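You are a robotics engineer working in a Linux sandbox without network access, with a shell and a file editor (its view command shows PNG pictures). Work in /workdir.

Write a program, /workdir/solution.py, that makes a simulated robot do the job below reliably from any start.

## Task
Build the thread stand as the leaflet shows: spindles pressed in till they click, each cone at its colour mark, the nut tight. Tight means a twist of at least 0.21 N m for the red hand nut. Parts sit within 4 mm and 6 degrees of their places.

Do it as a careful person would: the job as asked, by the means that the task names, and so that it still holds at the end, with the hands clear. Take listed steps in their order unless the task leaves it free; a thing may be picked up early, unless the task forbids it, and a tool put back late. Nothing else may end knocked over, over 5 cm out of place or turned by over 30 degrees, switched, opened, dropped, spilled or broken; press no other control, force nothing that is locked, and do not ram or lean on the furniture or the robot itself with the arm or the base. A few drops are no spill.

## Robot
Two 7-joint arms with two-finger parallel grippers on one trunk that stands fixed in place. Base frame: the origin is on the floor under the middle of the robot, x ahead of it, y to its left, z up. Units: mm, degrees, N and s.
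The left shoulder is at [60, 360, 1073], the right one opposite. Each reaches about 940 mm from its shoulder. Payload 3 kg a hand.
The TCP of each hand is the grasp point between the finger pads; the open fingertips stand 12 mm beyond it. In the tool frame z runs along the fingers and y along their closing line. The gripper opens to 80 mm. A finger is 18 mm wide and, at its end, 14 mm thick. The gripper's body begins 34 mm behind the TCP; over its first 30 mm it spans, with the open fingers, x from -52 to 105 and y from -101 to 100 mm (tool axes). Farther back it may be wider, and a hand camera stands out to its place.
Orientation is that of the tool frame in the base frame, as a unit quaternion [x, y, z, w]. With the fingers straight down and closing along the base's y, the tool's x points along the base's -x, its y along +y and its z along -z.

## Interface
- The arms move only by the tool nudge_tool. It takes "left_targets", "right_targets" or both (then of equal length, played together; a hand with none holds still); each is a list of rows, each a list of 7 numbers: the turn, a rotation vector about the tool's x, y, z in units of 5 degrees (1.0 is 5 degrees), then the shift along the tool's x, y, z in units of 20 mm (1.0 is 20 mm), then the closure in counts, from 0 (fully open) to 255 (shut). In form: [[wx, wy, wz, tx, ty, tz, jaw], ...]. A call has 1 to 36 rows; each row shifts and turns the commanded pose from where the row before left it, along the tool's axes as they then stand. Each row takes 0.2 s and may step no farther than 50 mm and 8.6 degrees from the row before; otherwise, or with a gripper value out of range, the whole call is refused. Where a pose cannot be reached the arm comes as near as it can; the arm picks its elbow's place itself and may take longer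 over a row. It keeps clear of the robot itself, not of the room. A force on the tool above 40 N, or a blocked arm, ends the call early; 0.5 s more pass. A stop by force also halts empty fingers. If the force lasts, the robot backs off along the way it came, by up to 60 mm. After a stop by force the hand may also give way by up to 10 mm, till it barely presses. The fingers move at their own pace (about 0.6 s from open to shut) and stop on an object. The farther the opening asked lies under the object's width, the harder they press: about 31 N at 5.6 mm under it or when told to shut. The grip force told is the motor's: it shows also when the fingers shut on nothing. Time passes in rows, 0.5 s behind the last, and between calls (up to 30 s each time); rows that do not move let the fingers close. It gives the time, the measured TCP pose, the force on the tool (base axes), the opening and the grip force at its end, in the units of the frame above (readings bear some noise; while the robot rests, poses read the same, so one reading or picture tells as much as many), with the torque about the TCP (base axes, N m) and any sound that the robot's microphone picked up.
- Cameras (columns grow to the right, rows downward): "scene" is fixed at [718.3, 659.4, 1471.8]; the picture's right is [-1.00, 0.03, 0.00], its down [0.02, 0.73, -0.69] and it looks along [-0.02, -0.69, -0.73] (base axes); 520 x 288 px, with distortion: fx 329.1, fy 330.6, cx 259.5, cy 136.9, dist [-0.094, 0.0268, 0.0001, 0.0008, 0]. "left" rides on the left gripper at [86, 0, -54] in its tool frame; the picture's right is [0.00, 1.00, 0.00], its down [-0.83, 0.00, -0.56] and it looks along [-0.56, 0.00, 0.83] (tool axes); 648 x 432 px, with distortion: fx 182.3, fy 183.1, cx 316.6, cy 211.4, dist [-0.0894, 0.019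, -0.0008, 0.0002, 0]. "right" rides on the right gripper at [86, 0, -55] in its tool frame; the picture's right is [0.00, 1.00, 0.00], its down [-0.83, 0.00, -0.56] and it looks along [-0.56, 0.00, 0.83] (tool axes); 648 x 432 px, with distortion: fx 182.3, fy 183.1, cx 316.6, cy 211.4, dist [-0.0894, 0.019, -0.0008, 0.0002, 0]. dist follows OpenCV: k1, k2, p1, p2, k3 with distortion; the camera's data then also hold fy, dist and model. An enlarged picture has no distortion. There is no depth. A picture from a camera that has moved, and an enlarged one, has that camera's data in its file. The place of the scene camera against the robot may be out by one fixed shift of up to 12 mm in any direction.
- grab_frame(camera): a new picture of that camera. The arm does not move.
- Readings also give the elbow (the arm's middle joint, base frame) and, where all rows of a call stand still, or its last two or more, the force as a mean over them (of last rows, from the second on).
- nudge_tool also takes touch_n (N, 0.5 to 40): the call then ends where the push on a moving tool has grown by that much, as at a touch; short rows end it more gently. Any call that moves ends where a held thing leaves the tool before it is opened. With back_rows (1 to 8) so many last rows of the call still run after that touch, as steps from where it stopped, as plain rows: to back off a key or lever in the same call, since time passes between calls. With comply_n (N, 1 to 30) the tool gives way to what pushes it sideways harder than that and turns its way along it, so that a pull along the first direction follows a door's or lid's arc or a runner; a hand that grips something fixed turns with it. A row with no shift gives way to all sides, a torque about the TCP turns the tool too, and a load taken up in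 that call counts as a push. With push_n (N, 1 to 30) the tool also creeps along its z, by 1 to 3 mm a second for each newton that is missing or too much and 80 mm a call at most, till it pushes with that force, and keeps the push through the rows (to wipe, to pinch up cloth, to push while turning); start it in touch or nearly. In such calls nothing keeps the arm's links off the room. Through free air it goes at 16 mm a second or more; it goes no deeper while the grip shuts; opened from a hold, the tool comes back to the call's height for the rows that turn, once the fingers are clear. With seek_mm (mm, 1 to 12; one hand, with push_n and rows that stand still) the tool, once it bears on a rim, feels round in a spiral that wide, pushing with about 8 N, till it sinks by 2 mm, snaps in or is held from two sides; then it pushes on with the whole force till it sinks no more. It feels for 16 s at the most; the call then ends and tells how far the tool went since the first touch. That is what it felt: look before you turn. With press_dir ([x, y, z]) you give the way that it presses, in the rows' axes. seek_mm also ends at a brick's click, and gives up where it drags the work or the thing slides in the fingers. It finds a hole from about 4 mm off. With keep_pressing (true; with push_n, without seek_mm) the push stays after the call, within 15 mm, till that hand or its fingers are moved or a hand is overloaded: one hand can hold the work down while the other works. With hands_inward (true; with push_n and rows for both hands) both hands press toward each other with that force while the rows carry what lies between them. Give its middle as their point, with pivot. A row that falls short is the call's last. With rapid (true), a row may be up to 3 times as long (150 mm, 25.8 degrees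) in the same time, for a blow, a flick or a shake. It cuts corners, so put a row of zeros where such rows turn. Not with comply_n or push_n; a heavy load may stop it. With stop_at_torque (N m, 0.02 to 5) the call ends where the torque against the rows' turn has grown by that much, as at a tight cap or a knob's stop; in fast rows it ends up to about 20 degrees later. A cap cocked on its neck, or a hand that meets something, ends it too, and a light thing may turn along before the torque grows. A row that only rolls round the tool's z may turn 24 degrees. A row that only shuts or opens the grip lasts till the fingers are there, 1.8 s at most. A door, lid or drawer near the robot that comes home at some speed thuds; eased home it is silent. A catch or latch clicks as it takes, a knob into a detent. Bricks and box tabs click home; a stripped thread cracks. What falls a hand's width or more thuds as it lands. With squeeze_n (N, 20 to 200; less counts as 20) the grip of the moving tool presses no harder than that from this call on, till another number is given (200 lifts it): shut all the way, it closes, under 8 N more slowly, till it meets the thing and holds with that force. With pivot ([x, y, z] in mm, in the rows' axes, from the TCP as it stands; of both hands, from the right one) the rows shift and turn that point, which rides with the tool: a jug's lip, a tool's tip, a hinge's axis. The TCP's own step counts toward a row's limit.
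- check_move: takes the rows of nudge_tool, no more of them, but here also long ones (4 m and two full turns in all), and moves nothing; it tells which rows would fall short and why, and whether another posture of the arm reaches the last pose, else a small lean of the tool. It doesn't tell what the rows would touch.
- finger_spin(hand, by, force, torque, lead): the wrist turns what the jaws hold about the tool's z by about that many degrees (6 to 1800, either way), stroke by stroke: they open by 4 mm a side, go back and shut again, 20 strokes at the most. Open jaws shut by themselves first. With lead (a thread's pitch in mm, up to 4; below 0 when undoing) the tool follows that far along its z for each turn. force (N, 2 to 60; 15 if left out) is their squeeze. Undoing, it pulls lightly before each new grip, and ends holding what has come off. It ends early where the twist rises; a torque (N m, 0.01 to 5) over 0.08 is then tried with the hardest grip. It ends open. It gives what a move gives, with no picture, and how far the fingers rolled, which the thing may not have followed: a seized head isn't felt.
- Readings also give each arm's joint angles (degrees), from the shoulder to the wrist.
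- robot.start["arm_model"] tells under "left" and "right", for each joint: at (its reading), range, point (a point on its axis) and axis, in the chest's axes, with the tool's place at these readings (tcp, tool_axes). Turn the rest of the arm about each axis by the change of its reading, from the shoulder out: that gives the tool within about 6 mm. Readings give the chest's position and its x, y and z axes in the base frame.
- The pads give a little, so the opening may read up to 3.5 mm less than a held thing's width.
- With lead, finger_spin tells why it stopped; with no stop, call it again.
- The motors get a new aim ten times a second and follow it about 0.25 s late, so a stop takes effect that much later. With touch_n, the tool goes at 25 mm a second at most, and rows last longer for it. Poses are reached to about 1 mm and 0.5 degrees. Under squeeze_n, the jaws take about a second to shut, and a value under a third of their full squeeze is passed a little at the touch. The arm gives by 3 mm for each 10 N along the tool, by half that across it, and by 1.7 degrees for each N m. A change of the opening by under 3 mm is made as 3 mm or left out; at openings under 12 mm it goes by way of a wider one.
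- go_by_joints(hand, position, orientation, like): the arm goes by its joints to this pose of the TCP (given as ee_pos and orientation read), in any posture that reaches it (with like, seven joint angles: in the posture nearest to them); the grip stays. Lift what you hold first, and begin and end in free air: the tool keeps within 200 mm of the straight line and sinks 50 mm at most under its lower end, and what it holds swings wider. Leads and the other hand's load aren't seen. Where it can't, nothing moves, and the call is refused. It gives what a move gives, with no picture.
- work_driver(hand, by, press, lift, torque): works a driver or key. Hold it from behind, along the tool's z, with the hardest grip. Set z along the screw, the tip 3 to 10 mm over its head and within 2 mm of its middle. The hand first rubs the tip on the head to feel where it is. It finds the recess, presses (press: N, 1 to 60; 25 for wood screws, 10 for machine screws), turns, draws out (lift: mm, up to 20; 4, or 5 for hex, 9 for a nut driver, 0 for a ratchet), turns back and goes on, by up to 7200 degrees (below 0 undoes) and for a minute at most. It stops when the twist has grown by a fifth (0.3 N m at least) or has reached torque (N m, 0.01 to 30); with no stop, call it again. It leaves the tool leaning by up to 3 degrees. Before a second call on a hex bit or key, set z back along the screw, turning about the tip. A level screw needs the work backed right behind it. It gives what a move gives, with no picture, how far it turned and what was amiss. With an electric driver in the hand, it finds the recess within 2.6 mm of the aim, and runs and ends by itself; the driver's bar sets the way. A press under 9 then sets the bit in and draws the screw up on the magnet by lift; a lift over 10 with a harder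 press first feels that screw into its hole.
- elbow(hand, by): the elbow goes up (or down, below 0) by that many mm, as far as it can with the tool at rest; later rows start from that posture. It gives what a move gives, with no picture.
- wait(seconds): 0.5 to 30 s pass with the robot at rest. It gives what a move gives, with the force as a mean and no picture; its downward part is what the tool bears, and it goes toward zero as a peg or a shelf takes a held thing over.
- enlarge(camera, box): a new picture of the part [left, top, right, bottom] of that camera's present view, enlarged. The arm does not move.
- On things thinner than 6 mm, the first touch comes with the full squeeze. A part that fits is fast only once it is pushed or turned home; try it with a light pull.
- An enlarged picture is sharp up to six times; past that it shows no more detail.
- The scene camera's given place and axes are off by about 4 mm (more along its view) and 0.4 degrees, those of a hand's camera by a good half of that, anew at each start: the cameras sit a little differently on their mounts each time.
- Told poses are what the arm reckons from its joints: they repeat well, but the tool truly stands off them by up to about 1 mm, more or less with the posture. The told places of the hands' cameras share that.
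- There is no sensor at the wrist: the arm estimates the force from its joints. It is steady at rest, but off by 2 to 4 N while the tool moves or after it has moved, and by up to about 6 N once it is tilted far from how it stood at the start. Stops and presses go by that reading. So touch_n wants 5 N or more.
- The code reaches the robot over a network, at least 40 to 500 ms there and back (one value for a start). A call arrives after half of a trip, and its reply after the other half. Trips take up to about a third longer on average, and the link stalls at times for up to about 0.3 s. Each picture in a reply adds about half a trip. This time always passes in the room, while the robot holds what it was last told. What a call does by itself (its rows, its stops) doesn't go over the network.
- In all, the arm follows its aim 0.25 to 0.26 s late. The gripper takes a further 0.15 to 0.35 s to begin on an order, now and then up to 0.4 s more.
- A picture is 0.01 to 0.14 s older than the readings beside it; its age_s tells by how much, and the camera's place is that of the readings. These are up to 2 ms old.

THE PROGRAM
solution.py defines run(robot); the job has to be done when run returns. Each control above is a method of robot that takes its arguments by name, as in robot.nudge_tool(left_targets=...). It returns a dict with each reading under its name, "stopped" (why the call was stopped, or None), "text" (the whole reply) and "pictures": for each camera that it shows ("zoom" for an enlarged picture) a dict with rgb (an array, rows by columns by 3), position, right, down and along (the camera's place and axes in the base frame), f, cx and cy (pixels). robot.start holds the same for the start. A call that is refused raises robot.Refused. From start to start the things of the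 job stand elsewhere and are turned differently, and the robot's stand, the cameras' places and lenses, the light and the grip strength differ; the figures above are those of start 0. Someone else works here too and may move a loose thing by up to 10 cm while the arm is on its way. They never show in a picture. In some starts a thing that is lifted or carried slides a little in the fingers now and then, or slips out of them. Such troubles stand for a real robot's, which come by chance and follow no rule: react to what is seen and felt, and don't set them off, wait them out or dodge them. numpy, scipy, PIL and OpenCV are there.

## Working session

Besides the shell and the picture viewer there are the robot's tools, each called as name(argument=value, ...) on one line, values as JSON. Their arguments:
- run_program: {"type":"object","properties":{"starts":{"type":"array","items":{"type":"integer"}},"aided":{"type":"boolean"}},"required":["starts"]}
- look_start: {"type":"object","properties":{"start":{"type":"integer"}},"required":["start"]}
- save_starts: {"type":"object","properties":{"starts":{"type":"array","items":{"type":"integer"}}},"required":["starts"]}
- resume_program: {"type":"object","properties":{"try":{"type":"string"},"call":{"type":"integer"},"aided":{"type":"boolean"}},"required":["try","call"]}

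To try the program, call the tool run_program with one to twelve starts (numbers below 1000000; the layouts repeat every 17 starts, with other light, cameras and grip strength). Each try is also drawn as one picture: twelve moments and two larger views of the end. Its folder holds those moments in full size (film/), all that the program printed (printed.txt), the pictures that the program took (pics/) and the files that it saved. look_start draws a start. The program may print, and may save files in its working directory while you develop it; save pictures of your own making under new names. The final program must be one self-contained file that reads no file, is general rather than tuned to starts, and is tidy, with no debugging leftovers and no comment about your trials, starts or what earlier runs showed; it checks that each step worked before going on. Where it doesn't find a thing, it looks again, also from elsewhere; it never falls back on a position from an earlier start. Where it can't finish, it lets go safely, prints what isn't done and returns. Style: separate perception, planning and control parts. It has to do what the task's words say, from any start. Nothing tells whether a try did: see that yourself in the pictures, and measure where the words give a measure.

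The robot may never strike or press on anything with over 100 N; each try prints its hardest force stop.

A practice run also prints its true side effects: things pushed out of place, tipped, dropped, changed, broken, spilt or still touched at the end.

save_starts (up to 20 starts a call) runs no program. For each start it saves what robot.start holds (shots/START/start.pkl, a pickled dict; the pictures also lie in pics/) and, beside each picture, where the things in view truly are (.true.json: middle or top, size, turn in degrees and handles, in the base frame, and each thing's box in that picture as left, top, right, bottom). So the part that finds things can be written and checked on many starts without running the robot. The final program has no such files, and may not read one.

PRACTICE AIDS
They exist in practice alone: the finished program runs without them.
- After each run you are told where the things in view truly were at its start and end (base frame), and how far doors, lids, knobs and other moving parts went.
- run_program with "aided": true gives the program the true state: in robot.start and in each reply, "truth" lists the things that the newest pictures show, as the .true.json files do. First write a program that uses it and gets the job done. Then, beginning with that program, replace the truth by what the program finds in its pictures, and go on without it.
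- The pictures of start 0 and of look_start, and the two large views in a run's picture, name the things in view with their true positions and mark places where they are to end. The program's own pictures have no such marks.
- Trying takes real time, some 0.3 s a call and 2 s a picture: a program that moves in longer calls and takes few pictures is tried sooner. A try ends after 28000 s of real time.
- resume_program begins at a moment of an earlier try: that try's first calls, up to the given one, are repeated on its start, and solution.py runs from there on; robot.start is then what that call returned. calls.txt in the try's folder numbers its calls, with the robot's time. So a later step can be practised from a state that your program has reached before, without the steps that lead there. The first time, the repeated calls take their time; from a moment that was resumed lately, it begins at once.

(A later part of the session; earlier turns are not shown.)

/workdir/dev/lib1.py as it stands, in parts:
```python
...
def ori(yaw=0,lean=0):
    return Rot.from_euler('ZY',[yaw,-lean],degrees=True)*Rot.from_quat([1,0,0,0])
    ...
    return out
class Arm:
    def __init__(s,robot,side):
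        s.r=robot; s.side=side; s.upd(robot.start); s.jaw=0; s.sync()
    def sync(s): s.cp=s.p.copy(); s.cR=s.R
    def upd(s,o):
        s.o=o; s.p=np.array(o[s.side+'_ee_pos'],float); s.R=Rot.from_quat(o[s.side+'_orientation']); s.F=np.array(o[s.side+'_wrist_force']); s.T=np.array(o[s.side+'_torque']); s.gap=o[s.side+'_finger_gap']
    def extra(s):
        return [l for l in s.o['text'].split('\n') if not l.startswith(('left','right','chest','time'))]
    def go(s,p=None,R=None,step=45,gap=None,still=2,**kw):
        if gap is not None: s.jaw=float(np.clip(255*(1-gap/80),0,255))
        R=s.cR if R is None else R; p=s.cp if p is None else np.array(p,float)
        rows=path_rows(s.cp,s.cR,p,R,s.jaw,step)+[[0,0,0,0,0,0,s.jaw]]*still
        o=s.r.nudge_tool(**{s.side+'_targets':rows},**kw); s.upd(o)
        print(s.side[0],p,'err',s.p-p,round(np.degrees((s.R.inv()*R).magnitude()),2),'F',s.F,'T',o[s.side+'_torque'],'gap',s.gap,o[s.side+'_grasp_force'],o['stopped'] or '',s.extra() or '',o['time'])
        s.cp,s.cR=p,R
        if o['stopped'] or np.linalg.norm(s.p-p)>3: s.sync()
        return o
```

run_program(starts=[0,1,2,3,4,5,6,7,8,9,10,11], aided=true)

```text
start 0: the program crashed; ended at 7 s after 3 calls; force stops 0; side effects: none; picture: runs/006_start0/film.png
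truly, at the start (base frame, mm): stand base middle [803.0, 13.0, 762.0], turned -90.0 degrees; black cone plate middle [626.0, -218.0, 745.0], turned -85.0 degrees; cone holder middle [660.0, 133.0, 757.0], turned -86.0 degrees; red thread cone middle [603.0, 299.0, 794.0], turned -64.0 degrees; black cone plate middle [636.0, -297.0, 745.0], turned -88.0 degrees; cone holder middle [709.0, 57.0, 757.0], turned -94.0 degrees; white thread cone middle [817.0, 243.0, 794.0], turned -86.0 degrees; black cone plate middle [732.0, -222.0, 745.0], turned -82.0 degrees; cone holder middle [663.0, -51.0, 757.0], turned -113.0 degrees; blue thread cone middle [832.0, 333.0, 794.0], turned -119.0 degrees; black cone plate middle [720.0, -304.0, 745.0], turned -96.0 degrees; cone holder middle [681.0, -120.0, 757.0], turned -111.0 degrees; yellow thread cone middle [684.0, 206.0, 794.0], turned -89.0 degrees; square mast middle [839.0, -237.0, 851.0], turned -98.0 degrees; thread guide bar middle [599.0, -5.0, 746.0], turned -97.0 degrees; spindle middle [833.0, -281.0, 795.0], turned -98.0 degrees
truly, at the end (base frame, mm): stand base middle [803.0, 13.0, 762.0], turned -90.0 degrees; black cone plate middle [626.0, -218.0, 745.0], turned -85.0 degrees; cone holder middle [660.0, 133.0, 757.0], turned -86.0 degrees; red thread cone middle [603.0, 299.0, 794.0], turned -64.0 degrees; black cone plate middle [636.0, -297.0, 745.0], turned -88.0 degrees; cone holder middle [709.0, 57.0, 757.0], turned -94.0 degrees; white thread cone middle [817.0, 243.0, 794.0], turned -86.0 degrees; black cone plate middle [732.0, -222.0, 745.0], turned -82.0 degrees; cone holder middle [663.0, -51.0, 757.0], turned -113.0 degrees; blue thread cone middle [832.0, 333.0, 794.0], turned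 -119.0 degrees; black cone plate middle [720.0, -304.0, 745.0], turned -96.0 degrees; cone holder middle [681.0, -120.0, 757.0], turned -111.0 degrees; yellow thread cone middle [684.0, 206.0, 794.0], turned -89.0 degrees; square mast middle [839.0, -237.0, 851.0], turned -98.0 degrees; thread guide bar middle [599.0, -5.0, 746.0], turned -97.0 degrees; spindle middle [833.0, -281.0, 795.0], turned -98.0 degrees
l [ 580.  260. 1040.] err [0.5 0.6 0.6] 0.48 F [-2.3 -0.9  0.8] T [-0.04, -0.31, 0.11] gap 80.1 0.2   3.0
l [ 620.  230. 1020.] err [0.7 0.3 0.6] 0.15 F [-2.7  0.9  1.9] T [-0.43, 0.0, 0.07] gap 80.1 0.1   6.5
Traceback (most recent call last):
  File "solution.py", line 40, in run
    snap(A.side+'_wide',A.side)
    ~~~~^^^^^^^^^^^^^^^^^^^^^^^
  File "solution.py", line 35, in snap
    data[name]=dict(pic=o['pictures']['zoom' if box else side],pos=o[side+'_ee_pos'],quat=o[side+'_orientation'],gap=o[side+'_finger_gap'],truth=o.get('truth'))
                                                                   ~^^^^^^^^^^^^^^^^
KeyError: 'left_ee_pos'

start 1: the program crashed; ended at 7 s after 3 calls; force stops 0; side effects: none; picture: runs/006_start1/film.png
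truly, at the start (base frame, mm): stand base middle [789.0, 7.0, 762.0], turned -91.0 degrees; black cone plate middle [577.0, -177.0, 745.0], turned -99.0 degrees; cone holder middle [609.0, 102.0, 757.0], turned -84.0 degrees; red thread cone middle [610.0, 306.0, 794.0], turned -113.0 degrees; black cone plate middle [623.0, -347.0, 745.0], turned -117.0 degrees; cone holder middle [682.0, 74.0, 757.0], turned -81.0 degrees; white thread cone middle [798.0, 247.0, 794.0], turned -89.0 degrees; black cone plate middle [659.0, -213.0, 745.0], turned -104.0 degrees; cone holder middle [694.0, -6.0, 757.0], turned -82.0 degrees; blue thread cone middle [767.0, 369.0, 794.0], turned -121.0 degrees; black cone plate middle [716.0, -306.0, 745.0], turned -121.0 degrees; cone holder middle [621.0, -65.0, 757.0], turned -95.0 degrees; yellow thread cone middle [699.0, 272.0, 794.0], turned -74.0 degrees; square mast middle [826.0, -203.0, 851.0], turned -79.0 degrees; thread guide bar middle [557.0, 11.0, 746.0], turned -87.0 degrees; spindle middle [835.0, -247.0, 795.0], turned -79.0 degrees
truly, at the end (base frame, mm): stand base middle [789.0, 7.0, 762.0], turned -91.0 degrees; black cone plate middle [577.0, -177.0, 745.0], turned -99.0 degrees; cone holder middle [609.0, 102.0, 757.0], turned -84.0 degrees; red thread cone middle [610.0, 306.0, 794.0], turned -113.0 degrees; black cone plate middle [623.0, -347.0, 745.0], turned -117.0 degrees; cone holder middle [682.0, 74.0, 757.0], turned -81.0 degrees; white thread cone middle [798.0, 247.0, 794.0], turned -89.0 degrees; black cone plate middle [659.0, -213.0, 745.0], turned -104.0 degrees; cone holder middle [694.0, -6.0, 757.0], turned -82.0 degrees; blue thread cone middle [767.0, 369.0, 794.0], turned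 -121.0 degrees; black cone plate middle [716.0, -306.0, 745.0], turned -121.0 degrees; cone holder middle [621.0, -65.0, 757.0], turned -95.0 degrees; yellow thread cone middle [699.0, 272.0, 794.0], turned -74.0 degrees; square mast middle [826.0, -203.0, 851.0], turned -79.0 degrees; thread guide bar middle [557.0, 11.0, 746.0], turned -87.0 degrees; spindle middle [835.0, -247.0, 795.0], turned -79.0 degrees
l [ 580.  260. 1040.] err [0.2 0.1 0.8] 0.3 F [ 0.9 -1.1 -2.9] T [0.17, 0.07, -0.09] gap 79.9 0.0   3.1
l [ 620.  230. 1020.] err [-0.1  1.   0.3] 0.29 F [ 0.5 -1.4 -2.5] T [0.32, -0.18, 0.07] gap 79.9 0.1   6.7
Traceback (most recent call last):
  File "solution.py", line 40, in run
    snap(A.side+'_wide',A.side)
    ~~~~^^^^^^^^^^^^^^^^^^^^^^^
  File "solution.py", line 35, in snap
    data[name]=dict(pic=o['pictures']['zoom' if box else side],pos=o[side+'_ee_pos'],quat=o[side+'_orientation'],gap=o[side+'_finger_gap'],truth=o.get('truth'))
                                                                   ~^^^^^^^^^^^^^^^^
KeyError: 'left_ee_pos'

start 2: the program crashed; ended at 7 s after 3 calls; force stops 0; side effects: none; picture: runs/006_start2/film.png
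truly, at the start (base frame, mm): stand base middle [777.0, 11.0, 762.0], turned -84.0 degrees; black cone plate middle [576.0, -209.0, 745.0], turned -101.0 degrees; cone holder middle [666.0, 103.0, 757.0], turned -100.0 degrees; red thread cone middle [603.0, 319.0, 794.0], turned -85.0 degrees; black cone plate middle [617.0, -327.0, 745.0], turned -99.0 degrees; cone holder middle [635.0, 45.0, 757.0], turned -87.0 degrees; white thread cone middle [791.0, 232.0, 794.0], turned -103.0 degrees; black cone plate middle [732.0, -203.0, 745.0], turned -94.0 degrees; cone holder middle [652.0, -40.0, 757.0], turned -65.0 degrees; blue thread cone middle [716.0, 315.0, 794.0], turned -104.0 degrees; black cone plate middle [750.0, -298.0, 745.0], turned -72.0 degrees; cone holder middle [638.0, -103.0, 757.0], turned -80.0 degrees; yellow thread cone middle [694.0, 225.0, 794.0], turned -92.0 degrees; square mast middle [875.0, -238.0, 851.0], turned -99.0 degrees; thread guide bar middle [574.0, 8.0, 746.0], turned -95.0 degrees; spindle middle [868.0, -283.0, 795.0], turned -99.0 degrees
truly, at the end (base frame, mm): stand base middle [777.0, 11.0, 762.0], turned -84.0 degrees; black cone plate middle [576.0, -209.0, 745.0], turned -101.0 degrees; cone holder middle [666.0, 103.0, 757.0], turned -100.0 degrees; red thread cone middle [603.0, 319.0, 794.0], turned -85.0 degrees; black cone plate middle [617.0, -327.0, 745.0], turned -99.0 degrees; cone holder middle [635.0, 45.0, 757.0], turned -87.0 degrees; white thread cone middle [791.0, 232.0, 794.0], turned -103.0 degrees; black cone plate middle [732.0, -203.0, 745.0], turned -94.0 degrees; cone holder middle [652.0, -40.0, 757.0], turned -65.0 degrees; blue thread cone middle [716.0, 315.0, 794.0], turned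 -104.0 degrees; black cone plate middle [750.0, -298.0, 745.0], turned -72.0 degrees; cone holder middle [638.0, -103.0, 757.0], turned -80.0 degrees; yellow thread cone middle [694.0, 225.0, 794.0], turned -92.0 degrees; square mast middle [875.0, -238.0, 851.0], turned -99.0 degrees; thread guide bar middle [574.0, 8.0, 746.0], turned -95.0 degrees; spindle middle [868.0, -283.0, 795.0], turned -99.0 degrees
l [ 580.  260. 1040.] err [-0.2  0.2 -0.5] 0.2 F [ 0.1 -2.8  1. ] T [0.09, 0.0, 0.02] gap 80.1 0.1   3.0
l [ 620.  230. 1020.] err [-0.3  0.3  0.1] 0.31 F [-0.4  1.   2.3] T [-0.03, 0.16, 0.03] gap 80.1 0.1   6.5
Traceback (most recent call last):
  File "solution.py", line 40, in run
    snap(A.side+'_wide',A.side)
    ~~~~^^^^^^^^^^^^^^^^^^^^^^^
  File "solution.py", line 35, in snap
    data[name]=dict(pic=o['pictures']['zoom' if box else side],pos=o[side+'_ee_pos'],quat=o[side+'_orientation'],gap=o[side+'_finger_gap'],truth=o.get('truth'))
                                                                   ~^^^^^^^^^^^^^^^^
KeyError: 'left_ee_pos'

start 3: the program crashed; ended at 7 s after 3 calls; force stops 0; side effects: none; picture: runs/006_start3/film.png
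truly, at the start (base frame, mm): stand base middle [822.0, -3.0, 762.0], turned -96.0 degrees; black cone plate middle [579.0, -196.0, 745.0], turned -99.0 degrees; cone holder middle [711.0, 118.0, 757.0], turned -76.0 degrees; red thread cone middle [732.0, 315.0, 794.0], turned -83.0 degrees; black cone plate middle [645.0, -307.0, 745.0], turned -101.0 degrees; cone holder middle [676.0, 25.0, 757.0], turned -72.0 degrees; white thread cone middle [881.0, 246.0, 794.0], turned -69.0 degrees; black cone plate middle [750.0, -220.0, 745.0], turned -86.0 degrees; cone holder middle [681.0, -33.0, 757.0], turned -97.0 degrees; blue thread cone middle [881.0, 342.0, 794.0], turned -67.0 degrees; black cone plate middle [727.0, -315.0, 745.0], turned -94.0 degrees; cone holder middle [713.0, -130.0, 757.0], turned -91.0 degrees; yellow thread cone middle [779.0, 224.0, 794.0], turned -114.0 degrees; square mast middle [834.0, -248.0, 851.0], turned -91.0 degrees; thread guide bar middle [608.0, 19.0, 746.0], turned -84.0 degrees; spindle middle [833.0, -293.0, 795.0], turned -91.0 degrees
truly, at the end (base frame, mm): stand base middle [822.0, -3.0, 762.0], turned -96.0 degrees; black cone plate middle [579.0, -196.0, 745.0], turned -99.0 degrees; cone holder middle [711.0, 118.0, 757.0], turned -76.0 degrees; red thread cone middle [732.0, 315.0, 794.0], turned -83.0 degrees; black cone plate middle [645.0, -307.0, 745.0], turned -101.0 degrees; cone holder middle [676.0, 25.0, 757.0], turned -72.0 degrees; white thread cone middle [881.0, 246.0, 794.0], turned -69.0 degrees; black cone plate middle [750.0, -220.0, 745.0], turned -86.0 degrees; cone holder middle [681.0, -33.0, 757.0], turned -97.0 degrees; blue thread cone middle [881.0, 342.0, 794.0], turned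 -67.0 degrees; black cone plate middle [727.0, -315.0, 745.0], turned -94.0 degrees; cone holder middle [713.0, -130.0, 757.0], turned -91.0 degrees; yellow thread cone middle [779.0, 224.0, 794.0], turned -114.0 degrees; square mast middle [834.0, -248.0, 851.0], turned -91.0 degrees; thread guide bar middle [608.0, 19.0, 746.0], turned -84.0 degrees; spindle middle [833.0, -293.0, 795.0], turned -91.0 degrees
l [ 580.  260. 1040.] err [-0.4 -0.2  0.5] 0.27 F [ 0.2 -2.1 -1.9] T [0.19, -0.11, -0.19] gap 80.0 0.0   3.1
l [ 620.  230. 1020.] err [0.2 0.2 0.3] 0.23 F [-0.4 -2.4 -1.8] T [-0.12, -0.33, -0.1] gap 80.0 0.0   6.7
Traceback (most recent call last):
  File "solution.py", line 40, in run
    snap(A.side+'_wide',A.side)
    ~~~~^^^^^^^^^^^^^^^^^^^^^^^
  File "solution.py", line 35, in snap
    data[name]=dict(pic=o['pictures']['zoom' if box else side],pos=o[side+'_ee_pos'],quat=o[side+'_orientation'],gap=o[side+'_finger_gap'],truth=o.get('truth'))
                                                                   ~^^^^^^^^^^^^^^^^
KeyError: 'left_ee_pos'

start 4: the program crashed; ended at 7 s after 3 calls; force stops 0; side effects: none; picture: runs/006_start4/film.png
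truly, at the start (base frame, mm): stand base middle [816.0, 12.0, 762.0], turned -101.0 degrees; black cone plate middle [647.0, -214.0, 745.0], turned -83.0 degrees; cone holder middle [653.0, 155.0, 757.0], turned -119.0 degrees; red thread cone middle [615.0, 288.0, 794.0], turned -127.0 degrees; black cone plate middle [561.0, -273.0, 745.0], turned -100.0 degrees; cone holder middle [652.0, 91.0, 757.0], turned -92.0 degrees; white thread cone middle [896.0, 255.0, 794.0], turned -89.0 degrees; black cone plate middle [729.0, -223.0, 745.0], turned -97.0 degrees; cone holder middle [636.0, -4.0, 757.0], turned -63.0 degrees; blue thread cone middle [807.0, 349.0, 794.0], turned -96.0 degrees; black cone plate middle [725.0, -339.0, 745.0], turned -73.0 degrees; cone holder middle [623.0, -97.0, 757.0], turned -110.0 degrees; yellow thread cone middle [732.0, 264.0, 794.0], turned -70.0 degrees; square mast middle [811.0, -208.0, 851.0], turned -74.0 degrees; thread guide bar middle [563.0, -70.0, 746.0], turned -89.0 degrees; spindle middle [824.0, -252.0, 795.0], turned -74.0 degrees
truly, at the end (base frame, mm): stand base middle [816.0, 12.0, 762.0], turned -101.0 degrees; black cone plate middle [647.0, -214.0, 745.0], turned -83.0 degrees; cone holder middle [653.0, 155.0, 757.0], turned -119.0 degrees; red thread cone middle [615.0, 288.0, 794.0], turned -127.0 degrees; black cone plate middle [561.0, -273.0, 745.0], turned -100.0 degrees; cone holder middle [652.0, 91.0, 757.0], turned -92.0 degrees; white thread cone middle [896.0, 255.0, 794.0], turned -89.0 degrees; black cone plate middle [729.0, -223.0, 745.0], turned -97.0 degrees; cone holder middle [636.0, -4.0, 757.0], turned -63.0 degrees; blue thread cone middle [807.0, 349.0, 794.0], turned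 -96.0 degrees; black cone plate middle [725.0, -339.0, 745.0], turned -73.0 degrees; cone holder middle [623.0, -97.0, 757.0], turned -110.0 degrees; yellow thread cone middle [732.0, 264.0, 794.0], turned -70.0 degrees; square mast middle [811.0, -208.0, 851.0], turned -74.0 degrees; thread guide bar middle [563.0, -70.0, 746.0], turned -89.0 degrees; spindle middle [824.0, -252.0, 795.0], turned -74.0 degrees
l [ 580.  260. 1040.] err [0.  0.3 0.9] 0.3 F [-1.8 -1.7  0.4] T [0.11, -0.21, 0.08] gap 80.2 0.1   3.0
l [ 620.  230. 1020.] err [ 0.  -0.2  0.2] 0.15 F [-1.1 -0.5 -0.1] T [-0.05, -0.27, 0.13] gap 80.2 0.0   6.5
Traceback (most recent call last):
  File "solution.py", line 40, in run
    snap(A.side+'_wide',A.side)
    ~~~~^^^^^^^^^^^^^^^^^^^^^^^
  File "solution.py", line 35, in snap
    data[name]=dict(pic=o['pictures']['zoom' if box else side],pos=o[side+'_ee_pos'],quat=o[side+'_orientation'],gap=o[side+'_finger_gap'],truth=o.get('truth'))
                                                                   ~^^^^^^^^^^^^^^^^
KeyError: 'left_ee_pos'

start 5: the program crashed; ended at 7 s after 3 calls; force stops 0; side effects: none; picture: runs/006_start5/film.png
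truly, at the start (base frame, mm): stand base middle [779.0, 26.0, 762.0], turned -89.0 degrees; black cone plate middle [591.0, -207.0, 745.0], turned -108.0 degrees; cone holder middle [637.0, 85.0, 757.0], turned -98.0 degrees; red thread cone middle [712.0, 317.0, 794.0], turned -122.0 degrees; black cone plate middle [611.0, -326.0, 745.0], turned -71.0 degrees; cone holder middle [660.0, 24.0, 757.0], turned -96.0 degrees; white thread cone middle [843.0, 251.0, 794.0], turned -101.0 degrees; black cone plate middle [708.0, -222.0, 745.0], turned -94.0 degrees; cone holder middle [655.0, -45.0, 757.0], turned -83.0 degrees; blue thread cone middle [924.0, 318.0, 794.0], turned -71.0 degrees; black cone plate middle [770.0, -322.0, 745.0], turned -98.0 degrees; cone holder middle [623.0, -127.0, 757.0], turned -105.0 degrees; yellow thread cone middle [697.0, 235.0, 794.0], turned -94.0 degrees; square mast middle [850.0, -264.0, 851.0], turned -83.0 degrees; thread guide bar middle [559.0, 27.0, 746.0], turned -94.0 degrees; spindle middle [855.0, -308.0, 795.0], turned -83.0 degrees
truly, at the end (base frame, mm): stand base middle [779.0, 26.0, 762.0], turned -89.0 degrees; black cone plate middle [591.0, -207.0, 745.0], turned -108.0 degrees; cone holder middle [637.0, 85.0, 757.0], turned -98.0 degrees; red thread cone middle [712.0, 317.0, 794.0], turned -122.0 degrees; black cone plate middle [611.0, -326.0, 745.0], turned -71.0 degrees; cone holder middle [660.0, 24.0, 757.0], turned -96.0 degrees; white thread cone middle [843.0, 251.0, 794.0], turned -101.0 degrees; black cone plate middle [708.0, -222.0, 745.0], turned -94.0 degrees; cone holder middle [655.0, -45.0, 757.0], turned -83.0 degrees; blue thread cone middle [924.0, 318.0, 794.0], turned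 -71.0 degrees; black cone plate middle [770.0, -322.0, 745.0], turned -98.0 degrees; cone holder middle [623.0, -127.0, 757.0], turned -105.0 degrees; yellow thread cone middle [697.0, 235.0, 794.0], turned -94.0 degrees; square mast middle [850.0, -264.0, 851.0], turned -83.0 degrees; thread guide bar middle [559.0, 27.0, 746.0], turned -94.0 degrees; spindle middle [855.0, -308.0, 795.0], turned -83.0 degrees
l [ 580.  260. 1040.] err [-0.3  0.5  0.4] 0.23 F [-1.2 -2.   0.6] T [0.25, -0.09, -0.02] gap 80.2 0.1   3.0
l [ 620.  230. 1020.] err [0.1 0.7 0.4] 0.02 F [-1.6  0.8  0.3] T [-0.15, -0.04, 0.23] gap 80.2 0.0   6.5
Traceback (most recent call last):
  File "solution.py", line 40, in run
    snap(A.side+'_wide',A.side)
    ~~~~^^^^^^^^^^^^^^^^^^^^^^^
  File "solution.py", line 35, in snap
    data[name]=dict(pic=o['pictures']['zoom' if box else side],pos=o[side+'_ee_pos'],quat=o[side+'_orientation'],gap=o[side+'_finger_gap'],truth=o.get('truth'))
                                                                   ~^^^^^^^^^^^^^^^^
KeyError: 'left_ee_pos'

start 6: the program crashed; ended at 7 s after 3 calls; force stops 0; side effects: none; picture: runs/006_start6/film.png
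truly, at the start (base frame, mm): stand base middle [800.0, 20.0, 762.0], turned -93.0 degrees; black cone plate middle [607.0, -184.0, 745.0], turned -79.0 degrees; cone holder middle [575.0, 20.0, 757.0], turned -83.0 degrees; red thread cone middle [672.0, 364.0, 794.0], turned -62.0 degrees; black cone plate middle [598.0, -296.0, 745.0], turned -81.0 degrees; cone holder middle [680.0, 64.0, 757.0], turned -74.0 degrees; white thread cone middle [836.0, 250.0, 794.0], turned -61.0 degrees; black cone plate middle [730.0, -216.0, 745.0], turned -115.0 degrees; cone holder middle [669.0, -36.0, 757.0], turned -91.0 degrees; blue thread cone middle [791.0, 355.0, 794.0], turned -74.0 degrees; black cone plate middle [765.0, -331.0, 745.0], turned -121.0 degrees; cone holder middle [671.0, -99.0, 757.0], turned -90.0 degrees; yellow thread cone middle [727.0, 263.0, 794.0], turned -106.0 degrees; square mast middle [854.0, -234.0, 851.0], turned -89.0 degrees; thread guide bar middle [621.0, 8.0, 746.0], turned -90.0 degrees; spindle middle [855.0, -279.0, 795.0], turned -89.0 degrees
truly, at the end (base frame, mm): stand base middle [800.0, 20.0, 762.0], turned -93.0 degrees; black cone plate middle [607.0, -184.0, 745.0], turned -79.0 degrees; cone holder middle [575.0, 20.0, 757.0], turned -83.0 degrees; red thread cone middle [672.0, 364.0, 794.0], turned -62.0 degrees; black cone plate middle [598.0, -296.0, 745.0], turned -81.0 degrees; cone holder middle [680.0, 64.0, 757.0], turned -74.0 degrees; white thread cone middle [836.0, 250.0, 794.0], turned -61.0 degrees; black cone plate middle [730.0, -216.0, 745.0], turned -115.0 degrees; cone holder middle [669.0, -36.0, 757.0], turned -91.0 degrees; blue thread cone middle [791.0, 355.0, 794.0], turned -74.0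 degrees; black cone plate middle [765.0, -331.0, 745.0], turned -121.0 degrees; cone holder middle [671.0, -99.0, 757.0], turned -90.0 degrees; yellow thread cone middle [727.0, 263.0, 794.0], turned -106.0 degrees; square mast middle [854.0, -234.0, 851.0], turned -89.0 degrees; thread guide bar middle [621.0, 8.0, 746.0], turned -90.0 degrees; spindle middle [855.0, -279.0, 795.0], turned -89.0 degrees
l [ 580.  260. 1040.] err [ 0.5 -0.1  0.1] 0.3 F [ 0.4 -0.2 -0.5] T [0.14, 0.04, 0.0] gap 79.9 0.0   3.0
l [ 620.  230. 1020.] err [0.4 0.  0.1] 0.31 F [-0.6 -0.2  0. ] T [0.07, -0.19, 0.04] gap 79.9 0.1   6.4
Traceback (most recent call last):
  File "solution.py", line 40, in run
    snap(A.side+'_wide',A.side)
    ~~~~^^^^^^^^^^^^^^^^^^^^^^^
  File "solution.py", line 35, in snap
    data[name]=dict(pic=o['pictures']['zoom' if box else side],pos=o[side+'_ee_pos'],quat=o[side+'_orientation'],gap=o[side+'_finger_gap'],truth=o.get('truth'))
                                                                   ~^^^^^^^^^^^^^^^^
KeyError: 'left_ee_pos'

start 7: the program crashed; ended at 7 s after 3 calls; force stops 0; side effects: none; picture: runs/006_start7/film.png
truly, at the start (base frame, mm): stand base middle [770.0, 7.0, 762.0], turned -93.0 degrees; black cone plate middle [648.0, -182.0, 745.0], turned -124.0 degrees; cone holder middle [644.0, 85.0, 757.0], turned -82.0 degrees; red thread cone middle [728.0, 332.0, 794.0], turned -107.0 degrees; black cone plate middle [591.0, -278.0, 745.0], turned -75.0 degrees; cone holder middle [640.0, 16.0, 757.0], turned -80.0 degrees; white thread cone middle [892.0, 150.0, 794.0], turned -98.0 degrees; black cone plate middle [730.0, -210.0, 745.0], turned -90.0 degrees; cone holder middle [621.0, -39.0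, 757.0], turned -86.0 degrees; blue thread cone middle [814.0, 313.0, 794.0], turned -62.0 degrees; black cone plate middle [708.0, -302.0, 745.0], turned -74.0 degrees; cone holder middle [670.0, -102.0, 757.0], turned -88.0 degrees; yellow thread cone middle [789.0, 223.0, 794.0], turned -85.0 degrees; square mast middle [808.0, -246.0, 851.0], turned -83.0 degrees; thread guide bar middle [569.0, -57.0, 746.0], turned -86.0 degrees; spindle middle [813.0, -290.0, 795.0], turned -83.0 degrees
truly, at the end (base frame, mm): stand base middle [770.0, 7.0, 762.0], turned -93.0 degrees; black cone plate middle [648.0, -182.0, 745.0], turned -124.0 degrees; cone holder middle [644.0, 85.0, 757.0], turned -82.0 degrees; red thread cone middle [728.0, 332.0, 794.0], turned -107.0 degrees; black cone plate middle [591.0, -278.0, 745.0], turned -75.0 degrees; cone holder middle [640.0, 16.0, 757.0], turned -80.0 degrees; white thread cone middle [892.0, 150.0, 794.0], turned -98.0 degrees; black cone plate middle [730.0, -210.0, 745.0], turned -90.0 degrees; cone holder middle [621.0, -39.0, 757.0], turned -86.0 degrees; blue thread cone middle [814.0, 313.0, 794.0], turned -62.0 degrees; black cone plate middle [708.0, -302.0, 745.0], turned -74.0 degrees; cone holder middle [670.0, -102.0, 757.0], turned -88.0 degrees; yellow thread cone middle [789.0, 223.0, 794.0], turned -85.0 degrees; square mast middle [808.0, -246.0, 851.0], turned -83.0 degrees; thread guide bar middle [569.0, -57.0, 746.0], turned -86.0 degrees; spindle middle [813.0, -290.0, 795.0], turned -83.0 degrees
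l [ 580.  260. 1040.] err [ 0.3 -0.3 -0.5] 0.23 F [ 0.1  0.  -0.6] T [-0.01, -0.05, -0.01] gap 80.1 0.1   3.1
l [ 620.  230. 1020.] err [ 0.2  0.2 -0.5] 0.32 F [-0.1  1.6  0.1] T [-0.13, 0.1, 0.1] gap 80.1 0.1   6.6
Traceback (most recent call last):
  File "solution.py", line 40, in run
    snap(A.side+'_wide',A.side)
    ~~~~^^^^^^^^^^^^^^^^^^^^^^^
  File "solution.py", line 35, in snap
    data[name]=dict(pic=o['pictures']['zoom' if box else side],pos=o[side+'_ee_pos'],quat=o[side+'_orientation'],gap=o[side+'_finger_gap'],truth=o.get('truth'))
                                                                   ~^^^^^^^^^^^^^^^^
KeyError: 'left_ee_pos'

start 8: the program crashed; ended at 7 s after 3 calls; force stops 0; side effects: none; picture: runs/006_start8/film.png
truly, at the start (base frame, mm): stand base middle [811.0, 9.0, 762.0], turned -80.0 degrees; black cone plate middle [606.0, -189.0, 745.0], turned -90.0 degrees; cone holder middle [628.0, 90.0, 757.0], turned -61.0 degrees; red thread cone middle [581.0, 308.0, 794.0], turned -101.0 degrees; black cone plate middle [620.0, -304.0, 745.0], turned -83.0 degrees; cone holder middle [686.0, 49.0, 757.0], turned -78.0 degrees; white thread cone middle [839.0, 234.0, 794.0], turned -91.0 degrees; black cone plate middle [685.0, -218.0, 745.0], turned -96.0 degrees; cone holder middle [642.0, -39.0, 757.0], turned -94.0 degrees; blue thread cone middle [881.0, 317.0, 794.0], turned -78.0 degrees; black cone plate middle [736.0, -343.0, 745.0], turned -80.0 degrees; cone holder middle [623.0, -125.0, 757.0], turned -100.0 degrees; yellow thread cone middle [720.0, 243.0, 794.0], turned -79.0 degrees; square mast middle [834.0, -220.0, 851.0], turned -92.0 degrees; thread guide bar middle [563.0,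 -5.0, 746.0], turned -84.0 degrees; spindle middle [833.0, -265.0, 795.0], turned -92.0 degrees
truly, at the end (base frame, mm): stand base middle [811.0, 9.0, 762.0], turned -80.0 degrees; black cone plate middle [606.0, -189.0, 745.0], turned -90.0 degrees; cone holder middle [628.0, 90.0, 757.0], turned -61.0 degrees; red thread cone middle [581.0, 308.0, 794.0], turned -101.0 degrees; black cone plate middle [620.0, -304.0, 745.0], turned -83.0 degrees; cone holder middle [686.0, 49.0, 757.0], turned -78.0 degrees; white thread cone middle [839.0, 234.0, 794.0], turned -91.0 degrees; black cone plate middle [685.0, -218.0, 745.0], turned -96.0 degrees; cone holder middle [642.0, -39.0, 757.0], turned -94.0 degrees; blue thread cone middle [881.0, 317.0, 794.0], turned -78.0 degrees; black cone plate middle [736.0, -343.0, 745.0], turned -80.0 degrees; cone holder middle [623.0, -125.0, 757.0], turned -100.0 degrees; yellow thread cone middle [720.0, 243.0, 794.0], turned -79.0 degrees; square mast middle [834.0, -220.0, 851.0], turned -92.0 degrees; thread guide bar middle [563.0, -5.0, 746.0], turned -84.0 degrees; spindle middle [833.0, -265.0, 795.0], turned -92.0 degrees
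l [ 580.  260. 1040.] err [-0.1  0.6 -0.2] 0.48 F [-0.7  1.3 -2.2] T [-0.21, -0.07, 0.02] gap 80.0 0.1   3.0
l [ 620.  230. 1020.] err [ 0.3  0.2 -0.5] 0.16 F [-1.3  1.9  0.5] T [-0.23, -0.06, -0.24] gap 80.0 0.1   6.5
Traceback (most recent call last):
  File "solution.py", line 40, in run
    snap(A.side+'_wide',A.side)
    ~~~~^^^^^^^^^^^^^^^^^^^^^^^
  File "solution.py", line 35, in snap
    data[name]=dict(pic=o['pictures']['zoom' if box else side],pos=o[side+'_ee_pos'],quat=o[side+'_orientation'],gap=o[side+'_finger_gap'],truth=o.get('truth'))
                                                                   ~^^^^^^^^^^^^^^^^
KeyError: 'left_ee_pos'

start 9: the program crashed; ended at 8 s after 3 calls; force stops 0; side effects: none; picture: runs/006_start9/film.png
truly, at the start (base frame, mm): stand base middle [797.0, 15.0, 762.0], turned -80.0 degrees; black cone plate middle [622.0, -194.0, 745.0], turned -68.0 degrees; cone holder middle [674.0, 85.0, 757.0], turned -87.0 degrees; red thread cone middle [682.0, 366.0, 794.0], turned -81.0 degrees; black cone plate middle [636.0, -345.0, 745.0], turned -72.0 degrees; cone holder middle [670.0, 18.0, 757.0], turned -83.0 degrees; white thread cone middle [813.0, 234.0, 794.0], turned -99.0 degrees; black cone plate middle [703.0, -218.0, 745.0], turned -87.0 degrees; cone holder middle [673.0, -40.0, 757.0], turned -106.0 degrees; blue thread cone middle [758.0, 347.0, 794.0], turned -96.0 degrees; black cone plate middle [718.0, -298.0, 745.0], turned -88.0 degrees; cone holder middle [668.0, -116.0, 757.0], turned -91.0 degrees; yellow thread cone middle [681.0, 233.0, 794.0], turned -98.0 degrees; square mast middle [848.0, -266.0, 851.0], turned -103.0 degrees; thread guide bar middle [601.0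, 26.0, 746.0], turned -82.0 degrees; spindle middle [838.0, -310.0, 795.0], turned -103.0 degrees
truly, at the end (base frame, mm): stand base middle [797.0, 15.0, 762.0], turned -80.0 degrees; black cone plate middle [622.0, -194.0, 745.0], turned -68.0 degrees; cone holder middle [674.0, 85.0, 757.0], turned -87.0 degrees; red thread cone middle [682.0, 366.0, 794.0], turned -81.0 degrees; black cone plate middle [636.0, -345.0, 745.0], turned -72.0 degrees; cone holder middle [670.0, 18.0, 757.0], turned -83.0 degrees; white thread cone middle [813.0, 234.0, 794.0], turned -99.0 degrees; black cone plate middle [703.0, -218.0, 745.0], turned -87.0 degrees; cone holder middle [673.0, -40.0, 757.0], turned -106.0 degrees; blue thread cone middle [758.0, 347.0, 794.0], turned -96.0 degrees; black cone plate middle [718.0, -298.0, 745.0], turned -88.0 degrees; cone holder middle [668.0, -116.0, 757.0], turned -91.0 degrees; yellow thread cone middle [681.0, 233.0, 794.0], turned -98.0 degrees; square mast middle [848.0, -266.0, 851.0], turned -103.0 degrees; thread guide bar middle [601.0, 26.0, 746.0], turned -82.0 degrees; spindle middle [838.0, -310.0, 795.0], turned -103.0 degrees
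l [ 580.  260. 1040.] err [0.3 0.  0.2] 0.3 F [0.2 0.8 0.6] T [0.08, -0.02, 0.07] gap 80.0 0.2   3.2
l [ 620.  230. 1020.] err [-0.4 -0.2  0.2] 0.16 F [1.8 0.4 0.5] T [0.06, 0.18, 0.07] gap 80.0 0.1   7.0
Traceback (most recent call last):
  File "solution.py", line 40, in run
    snap(A.side+'_wide',A.side)
    ~~~~^^^^^^^^^^^^^^^^^^^^^^^
  File "solution.py", line 35, in snap
    data[name]=dict(pic=o['pictures']['zoom' if box else side],pos=o[side+'_ee_pos'],quat=o[side+'_orientation'],gap=o[side+'_finger_gap'],truth=o.get('truth'))
                                                                   ~^^^^^^^^^^^^^^^^
KeyError: 'left_ee_pos'

start 10: the program crashed; ended at 7 s after 3 calls; force stops 0; side effects: none; picture: runs/006_start10/film.png
truly, at the start (base frame, mm): stand base middle [772.0, 19.0, 762.0], turned -90.0 degrees; black cone plate middle [622.0, -193.0, 745.0], turned -88.0 degrees; cone holder middle [648.0, 110.0, 757.0], turned -94.0 degrees; red thread cone middle [708.0, 324.0, 794.0], turned -99.0 degrees; black cone plate middle [619.0, -320.0, 745.0], turned -101.0 degrees; cone holder middle [641.0, 51.0, 757.0], turned -95.0 degrees; white thread cone middle [942.0, 197.0, 794.0], turned -115.0 degrees; black cone plate middle [759.0, -199.0, 745.0], turned -101.0 degrees; cone holder middle [661.0, -39.0, 757.0], turned -113.0 degrees; blue thread cone middle [801.0, 372.0, 794.0], turned -103.0 degrees; black cone plate middle [758.0, -345.0, 745.0], turned -116.0 degrees; cone holder middle [680.0, -122.0, 757.0], turned -93.0 degrees; yellow thread cone middle [695.0, 236.0, 794.0], turned -93.0 degrees; square mast middle [859.0, -214.0, 851.0], turned -91.0 degrees; thread guide bar middle [582.0, 26.0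, 746.0], turned -88.0 degrees; spindle middle [858.0, -259.0, 795.0], turned -91.0 degrees
truly, at the end (base frame, mm): stand base middle [772.0, 19.0, 762.0], turned -90.0 degrees; black cone plate middle [622.0, -193.0, 745.0], turned -88.0 degrees; cone holder middle [648.0, 110.0, 757.0], turned -94.0 degrees; red thread cone middle [708.0, 324.0, 794.0], turned -99.0 degrees; black cone plate middle [619.0, -320.0, 745.0], turned -101.0 degrees; cone holder middle [641.0, 51.0, 757.0], turned -95.0 degrees; white thread cone middle [942.0, 197.0, 794.0], turned -115.0 degrees; black cone plate middle [759.0, -199.0, 745.0], turned -101.0 degrees; cone holder middle [661.0, -39.0, 757.0], turned -113.0 degrees; blue thread cone middle [801.0, 372.0, 794.0], turned -103.0 degrees; black cone plate middle [758.0, -345.0, 745.0], turned -116.0 degrees; cone holder middle [680.0, -122.0, 757.0], turned -93.0 degrees; yellow thread cone middle [695.0, 236.0, 794.0], turned -93.0 degrees; square mast middle [859.0, -214.0, 851.0], turned -91.0 degrees; thread guide bar middle [582.0, 26.0, 746.0], turned -88.0 degrees; spindle middle [858.0, -259.0, 795.0], turned -91.0 degrees
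l [ 580.  260. 1040.] err [0.3 0.3 0.7] 0.3 F [ 0.7  0.  -1.3] T [-0.03, 0.16, -0.04] gap 80.0 0.0   3.0
l [ 620.  230. 1020.] err [0.7 0.7 0. ] 0.26 F [0.4 0.3 1.7] T [-0.11, 0.13, -0.13] gap 80.0 0.0   6.5
Traceback (most recent call last):
  File "solution.py", line 40, in run
    snap(A.side+'_wide',A.side)
    ~~~~^^^^^^^^^^^^^^^^^^^^^^^
  File "solution.py", line 35, in snap
    data[name]=dict(pic=o['pictures']['zoom' if box else side],pos=o[side+'_ee_pos'],quat=o[side+'_orientation'],gap=o[side+'_finger_gap'],truth=o.get('truth'))
                                                                   ~^^^^^^^^^^^^^^^^
KeyError: 'left_ee_pos'

start 11: the program crashed; ended at 7 s after 3 calls; force stops 0; side effects: none; picture: runs/006_start11/film.png
truly, at the start (base frame, mm): stand base middle [802.0, 17.0, 762.0], turned -89.0 degrees; black cone plate middle [645.0, -199.0, 745.0], turned -74.0 degrees; cone holder middle [675.0, 122.0, 757.0], turned -84.0 degrees; red thread cone middle [646.0, 316.0, 794.0], turned -114.0 degrees; black cone plate middle [598.0, -295.0, 745.0], turned -93.0 degrees; cone holder middle [688.0, 59.0, 757.0], turned -111.0 degrees; white thread cone middle [799.0, 250.0, 794.0], turned -86.0 degrees; black cone plate middle [748.0, -214.0, 745.0], turned -92.0 degrees; cone holder middle [705.0, -35.0, 757.0], turned -104.0 degrees; blue thread cone middle [750.0, 364.0, 794.0], turned -86.0 degrees; black cone plate middle [721.0, -341.0, 745.0], turned -87.0 degrees; cone holder middle [691.0, -100.0, 757.0], turned -91.0 degrees; yellow thread cone middle [693.0, 192.0, 794.0], turned -83.0 degrees; square mast middle [831.0, -198.0, 851.0], turned -75.0 degrees; thread guide bar middle [587.0, -5.0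, 746.0], turned -98.0 degrees; spindle middle [842.0, -241.0, 795.0], turned -75.0 degrees
truly, at the end (base frame, mm): stand base middle [802.0, 17.0, 762.0], turned -89.0 degrees; black cone plate middle [645.0, -199.0, 745.0], turned -74.0 degrees; cone holder middle [675.0, 122.0, 757.0], turned -84.0 degrees; red thread cone middle [646.0, 316.0, 794.0], turned -114.0 degrees; black cone plate middle [598.0, -295.0, 745.0], turned -93.0 degrees; cone holder middle [688.0, 59.0, 757.0], turned -111.0 degrees; white thread cone middle [799.0, 250.0, 794.0], turned -86.0 degrees; black cone plate middle [748.0, -214.0, 745.0], turned -92.0 degrees; cone holder middle [705.0, -35.0, 757.0], turned -104.0 degrees; blue thread cone middle [750.0, 364.0, 794.0], turned -86.0 degrees; black cone plate middle [721.0, -341.0, 745.0], turned -87.0 degrees; cone holder middle [691.0, -100.0, 757.0], turned -91.0 degrees; yellow thread cone middle [693.0, 192.0, 794.0], turned -83.0 degrees; square mast middle [831.0, -198.0, 851.0], turned -75.0 degrees; thread guide bar middle [587.0, -5.0, 746.0], turned -98.0 degrees; spindle middle [842.0, -241.0, 795.0], turned -75.0 degrees
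l [ 580.  260. 1040.] err [-0.5  0.9  0.5] 0.23 F [-0.5 -1.9 -1. ] T [0.12, 0.02, -0.15] gap 80.0 0.0   3.1
l [ 620.  230. 1020.] err [-0.5  0.  -0.7] 0.26 F [-0.5 -0.6  1.4] T [-0.08, 0.17, 0.05] gap 80.0 0.0   6.7
Traceback (most recent call last):
  File "solution.py", line 40, in run
    snap(A.side+'_wide',A.side)
    ~~~~^^^^^^^^^^^^^^^^^^^^^^^
  File "solution.py", line 35, in snap
    data[name]=dict(pic=o['pictures']['zoom' if box else side],pos=o[side+'_ee_pos'],quat=o[side+'_orientation'],gap=o[side+'_finger_gap'],truth=o.get('truth'))
                                                                   ~^^^^^^^^^^^^^^^^
KeyError: 'left_ee_pos'
```

```bash
cd /workdir; python3 - <<'E'
s=open('dev/lib1.py').read()
s=s.replace("class Arm:","LOG=open('log.txt','w')\ndef log(*a): print(*a,file=LOG,flush=True)\nclass Arm:").replace("        print(s.side[0]","        log(s.side[0]")
open('dev/lib1.py','w').write(s)
E
cat dev/lib1.py > solution.py; cat >> solution.py <<'E'
def run(robot):
    L=Arm(robot,'left'); R=Arm(robot,'right'); data={}
    def snap(name,side,box=None):
        o=robot.enlarge(camera=side,box=box) if box else robot.grab_frame(camera=side)
        a=(L if side=='left' else R).o
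        data[name]=dict(pic=o['pictures']['zoom' if box else side],pos=a[side+'_ee_pos'],quat=a[side+'_orientation'],gap=a[side+'_finger_gap'],truth=o.get('truth'))
    for A,sg in ((L,1),(R,-1)):
        A.go([580,sg*260,1040],ori(sg*90,0),still=0)
        A.go([620,sg*230,1020],ori(0,30),still=3)
        snap(A.side+'_wide',A.side)
        snap(A.side+'_fing',A.side,[205,215,429,364])
        snap(A.side+'_z2',A.side,[150,50,484,272])
    R.go([760,-330,990],ori(0,30),still=3); snap('rack_wide','right'); snap('rack_z2','right',[170,90,464,286])
    L.go([700,10,950],ori(0,30),still=3); snap('mid_wide','left')
    data['truth']=robot.start.get('truth')
    pickle.dump(data,open('data.pkl','wb'))
E
```

```text
(no output)
```

run_program(starts=[3], aided=true)

```text
start 3: the program ran to its end; ended at 23 s after 15 calls; force stops 0; side effects: none; picture: runs/007_start3/film.png
truly, at the start (base frame, mm): stand base middle [822.0, -3.0, 762.0], turned -96.0 degrees; black cone plate middle [579.0, -196.0, 745.0], turned -99.0 degrees; cone holder middle [711.0, 118.0, 757.0], turned -76.0 degrees; red thread cone middle [732.0, 315.0, 794.0], turned -83.0 degrees; black cone plate middle [645.0, -307.0, 745.0], turned -101.0 degrees; cone holder middle [676.0, 25.0, 757.0], turned -72.0 degrees; white thread cone middle [881.0, 246.0, 794.0], turned -69.0 degrees; black cone plate middle [750.0, -220.0, 745.0], turned -86.0 degrees; cone holder middle [681.0, -33.0, 757.0], turned -97.0 degrees; blue thread cone middle [881.0, 342.0, 794.0], turned -67.0 degrees; black cone plate middle [727.0, -315.0, 745.0], turned -94.0 degrees; cone holder middle [713.0, -130.0, 757.0], turned -91.0 degrees; yellow thread cone middle [779.0, 224.0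, 794.0], turned -114.0 degrees; square mast middle [834.0, -248.0, 851.0], turned -91.0 degrees; thread guide bar middle [608.0, 19.0, 746.0], turned -84.0 degrees; spindle middle [833.0, -293.0, 795.0], turned -91.0 degrees
truly, at the end (base frame, mm): stand base middle [822.0, -3.0, 762.0], turned -96.0 degrees; black cone plate middle [579.0, -196.0, 745.0], turned -99.0 degrees; cone holder middle [711.0, 118.0, 757.0], turned -76.0 degrees; red thread cone middle [732.0, 315.0, 794.0], turned -83.0 degrees; black cone plate middle [645.0, -307.0, 745.0], turned -101.0 degrees; cone holder middle [676.0, 25.0, 757.0], turned -72.0 degrees; white thread cone middle [881.0, 246.0, 794.0], turned -69.0 degrees; black cone plate middle [750.0, -220.0, 745.0], turned -86.0 degrees; cone holder middle [681.0, -33.0, 757.0], turned -97.0 degrees; blue thread cone middle [881.0, 342.0, 794.0], turned -67.0 degrees; black cone plate middle [727.0, -315.0, 745.0], turned -94.0 degrees; cone holder middle [713.0, -130.0, 757.0], turned -91.0 degrees; yellow thread cone middle [779.0, 224.0, 794.0], turned -114.0 degrees; square mast middle [834.0, -248.0, 851.0], turned -91.0 degrees; thread guide bar middle [608.0, 19.0, 746.0], turned -84.0 degrees; spindle middle [833.0, -293.0, 795.0], turned -91.0 degrees
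```

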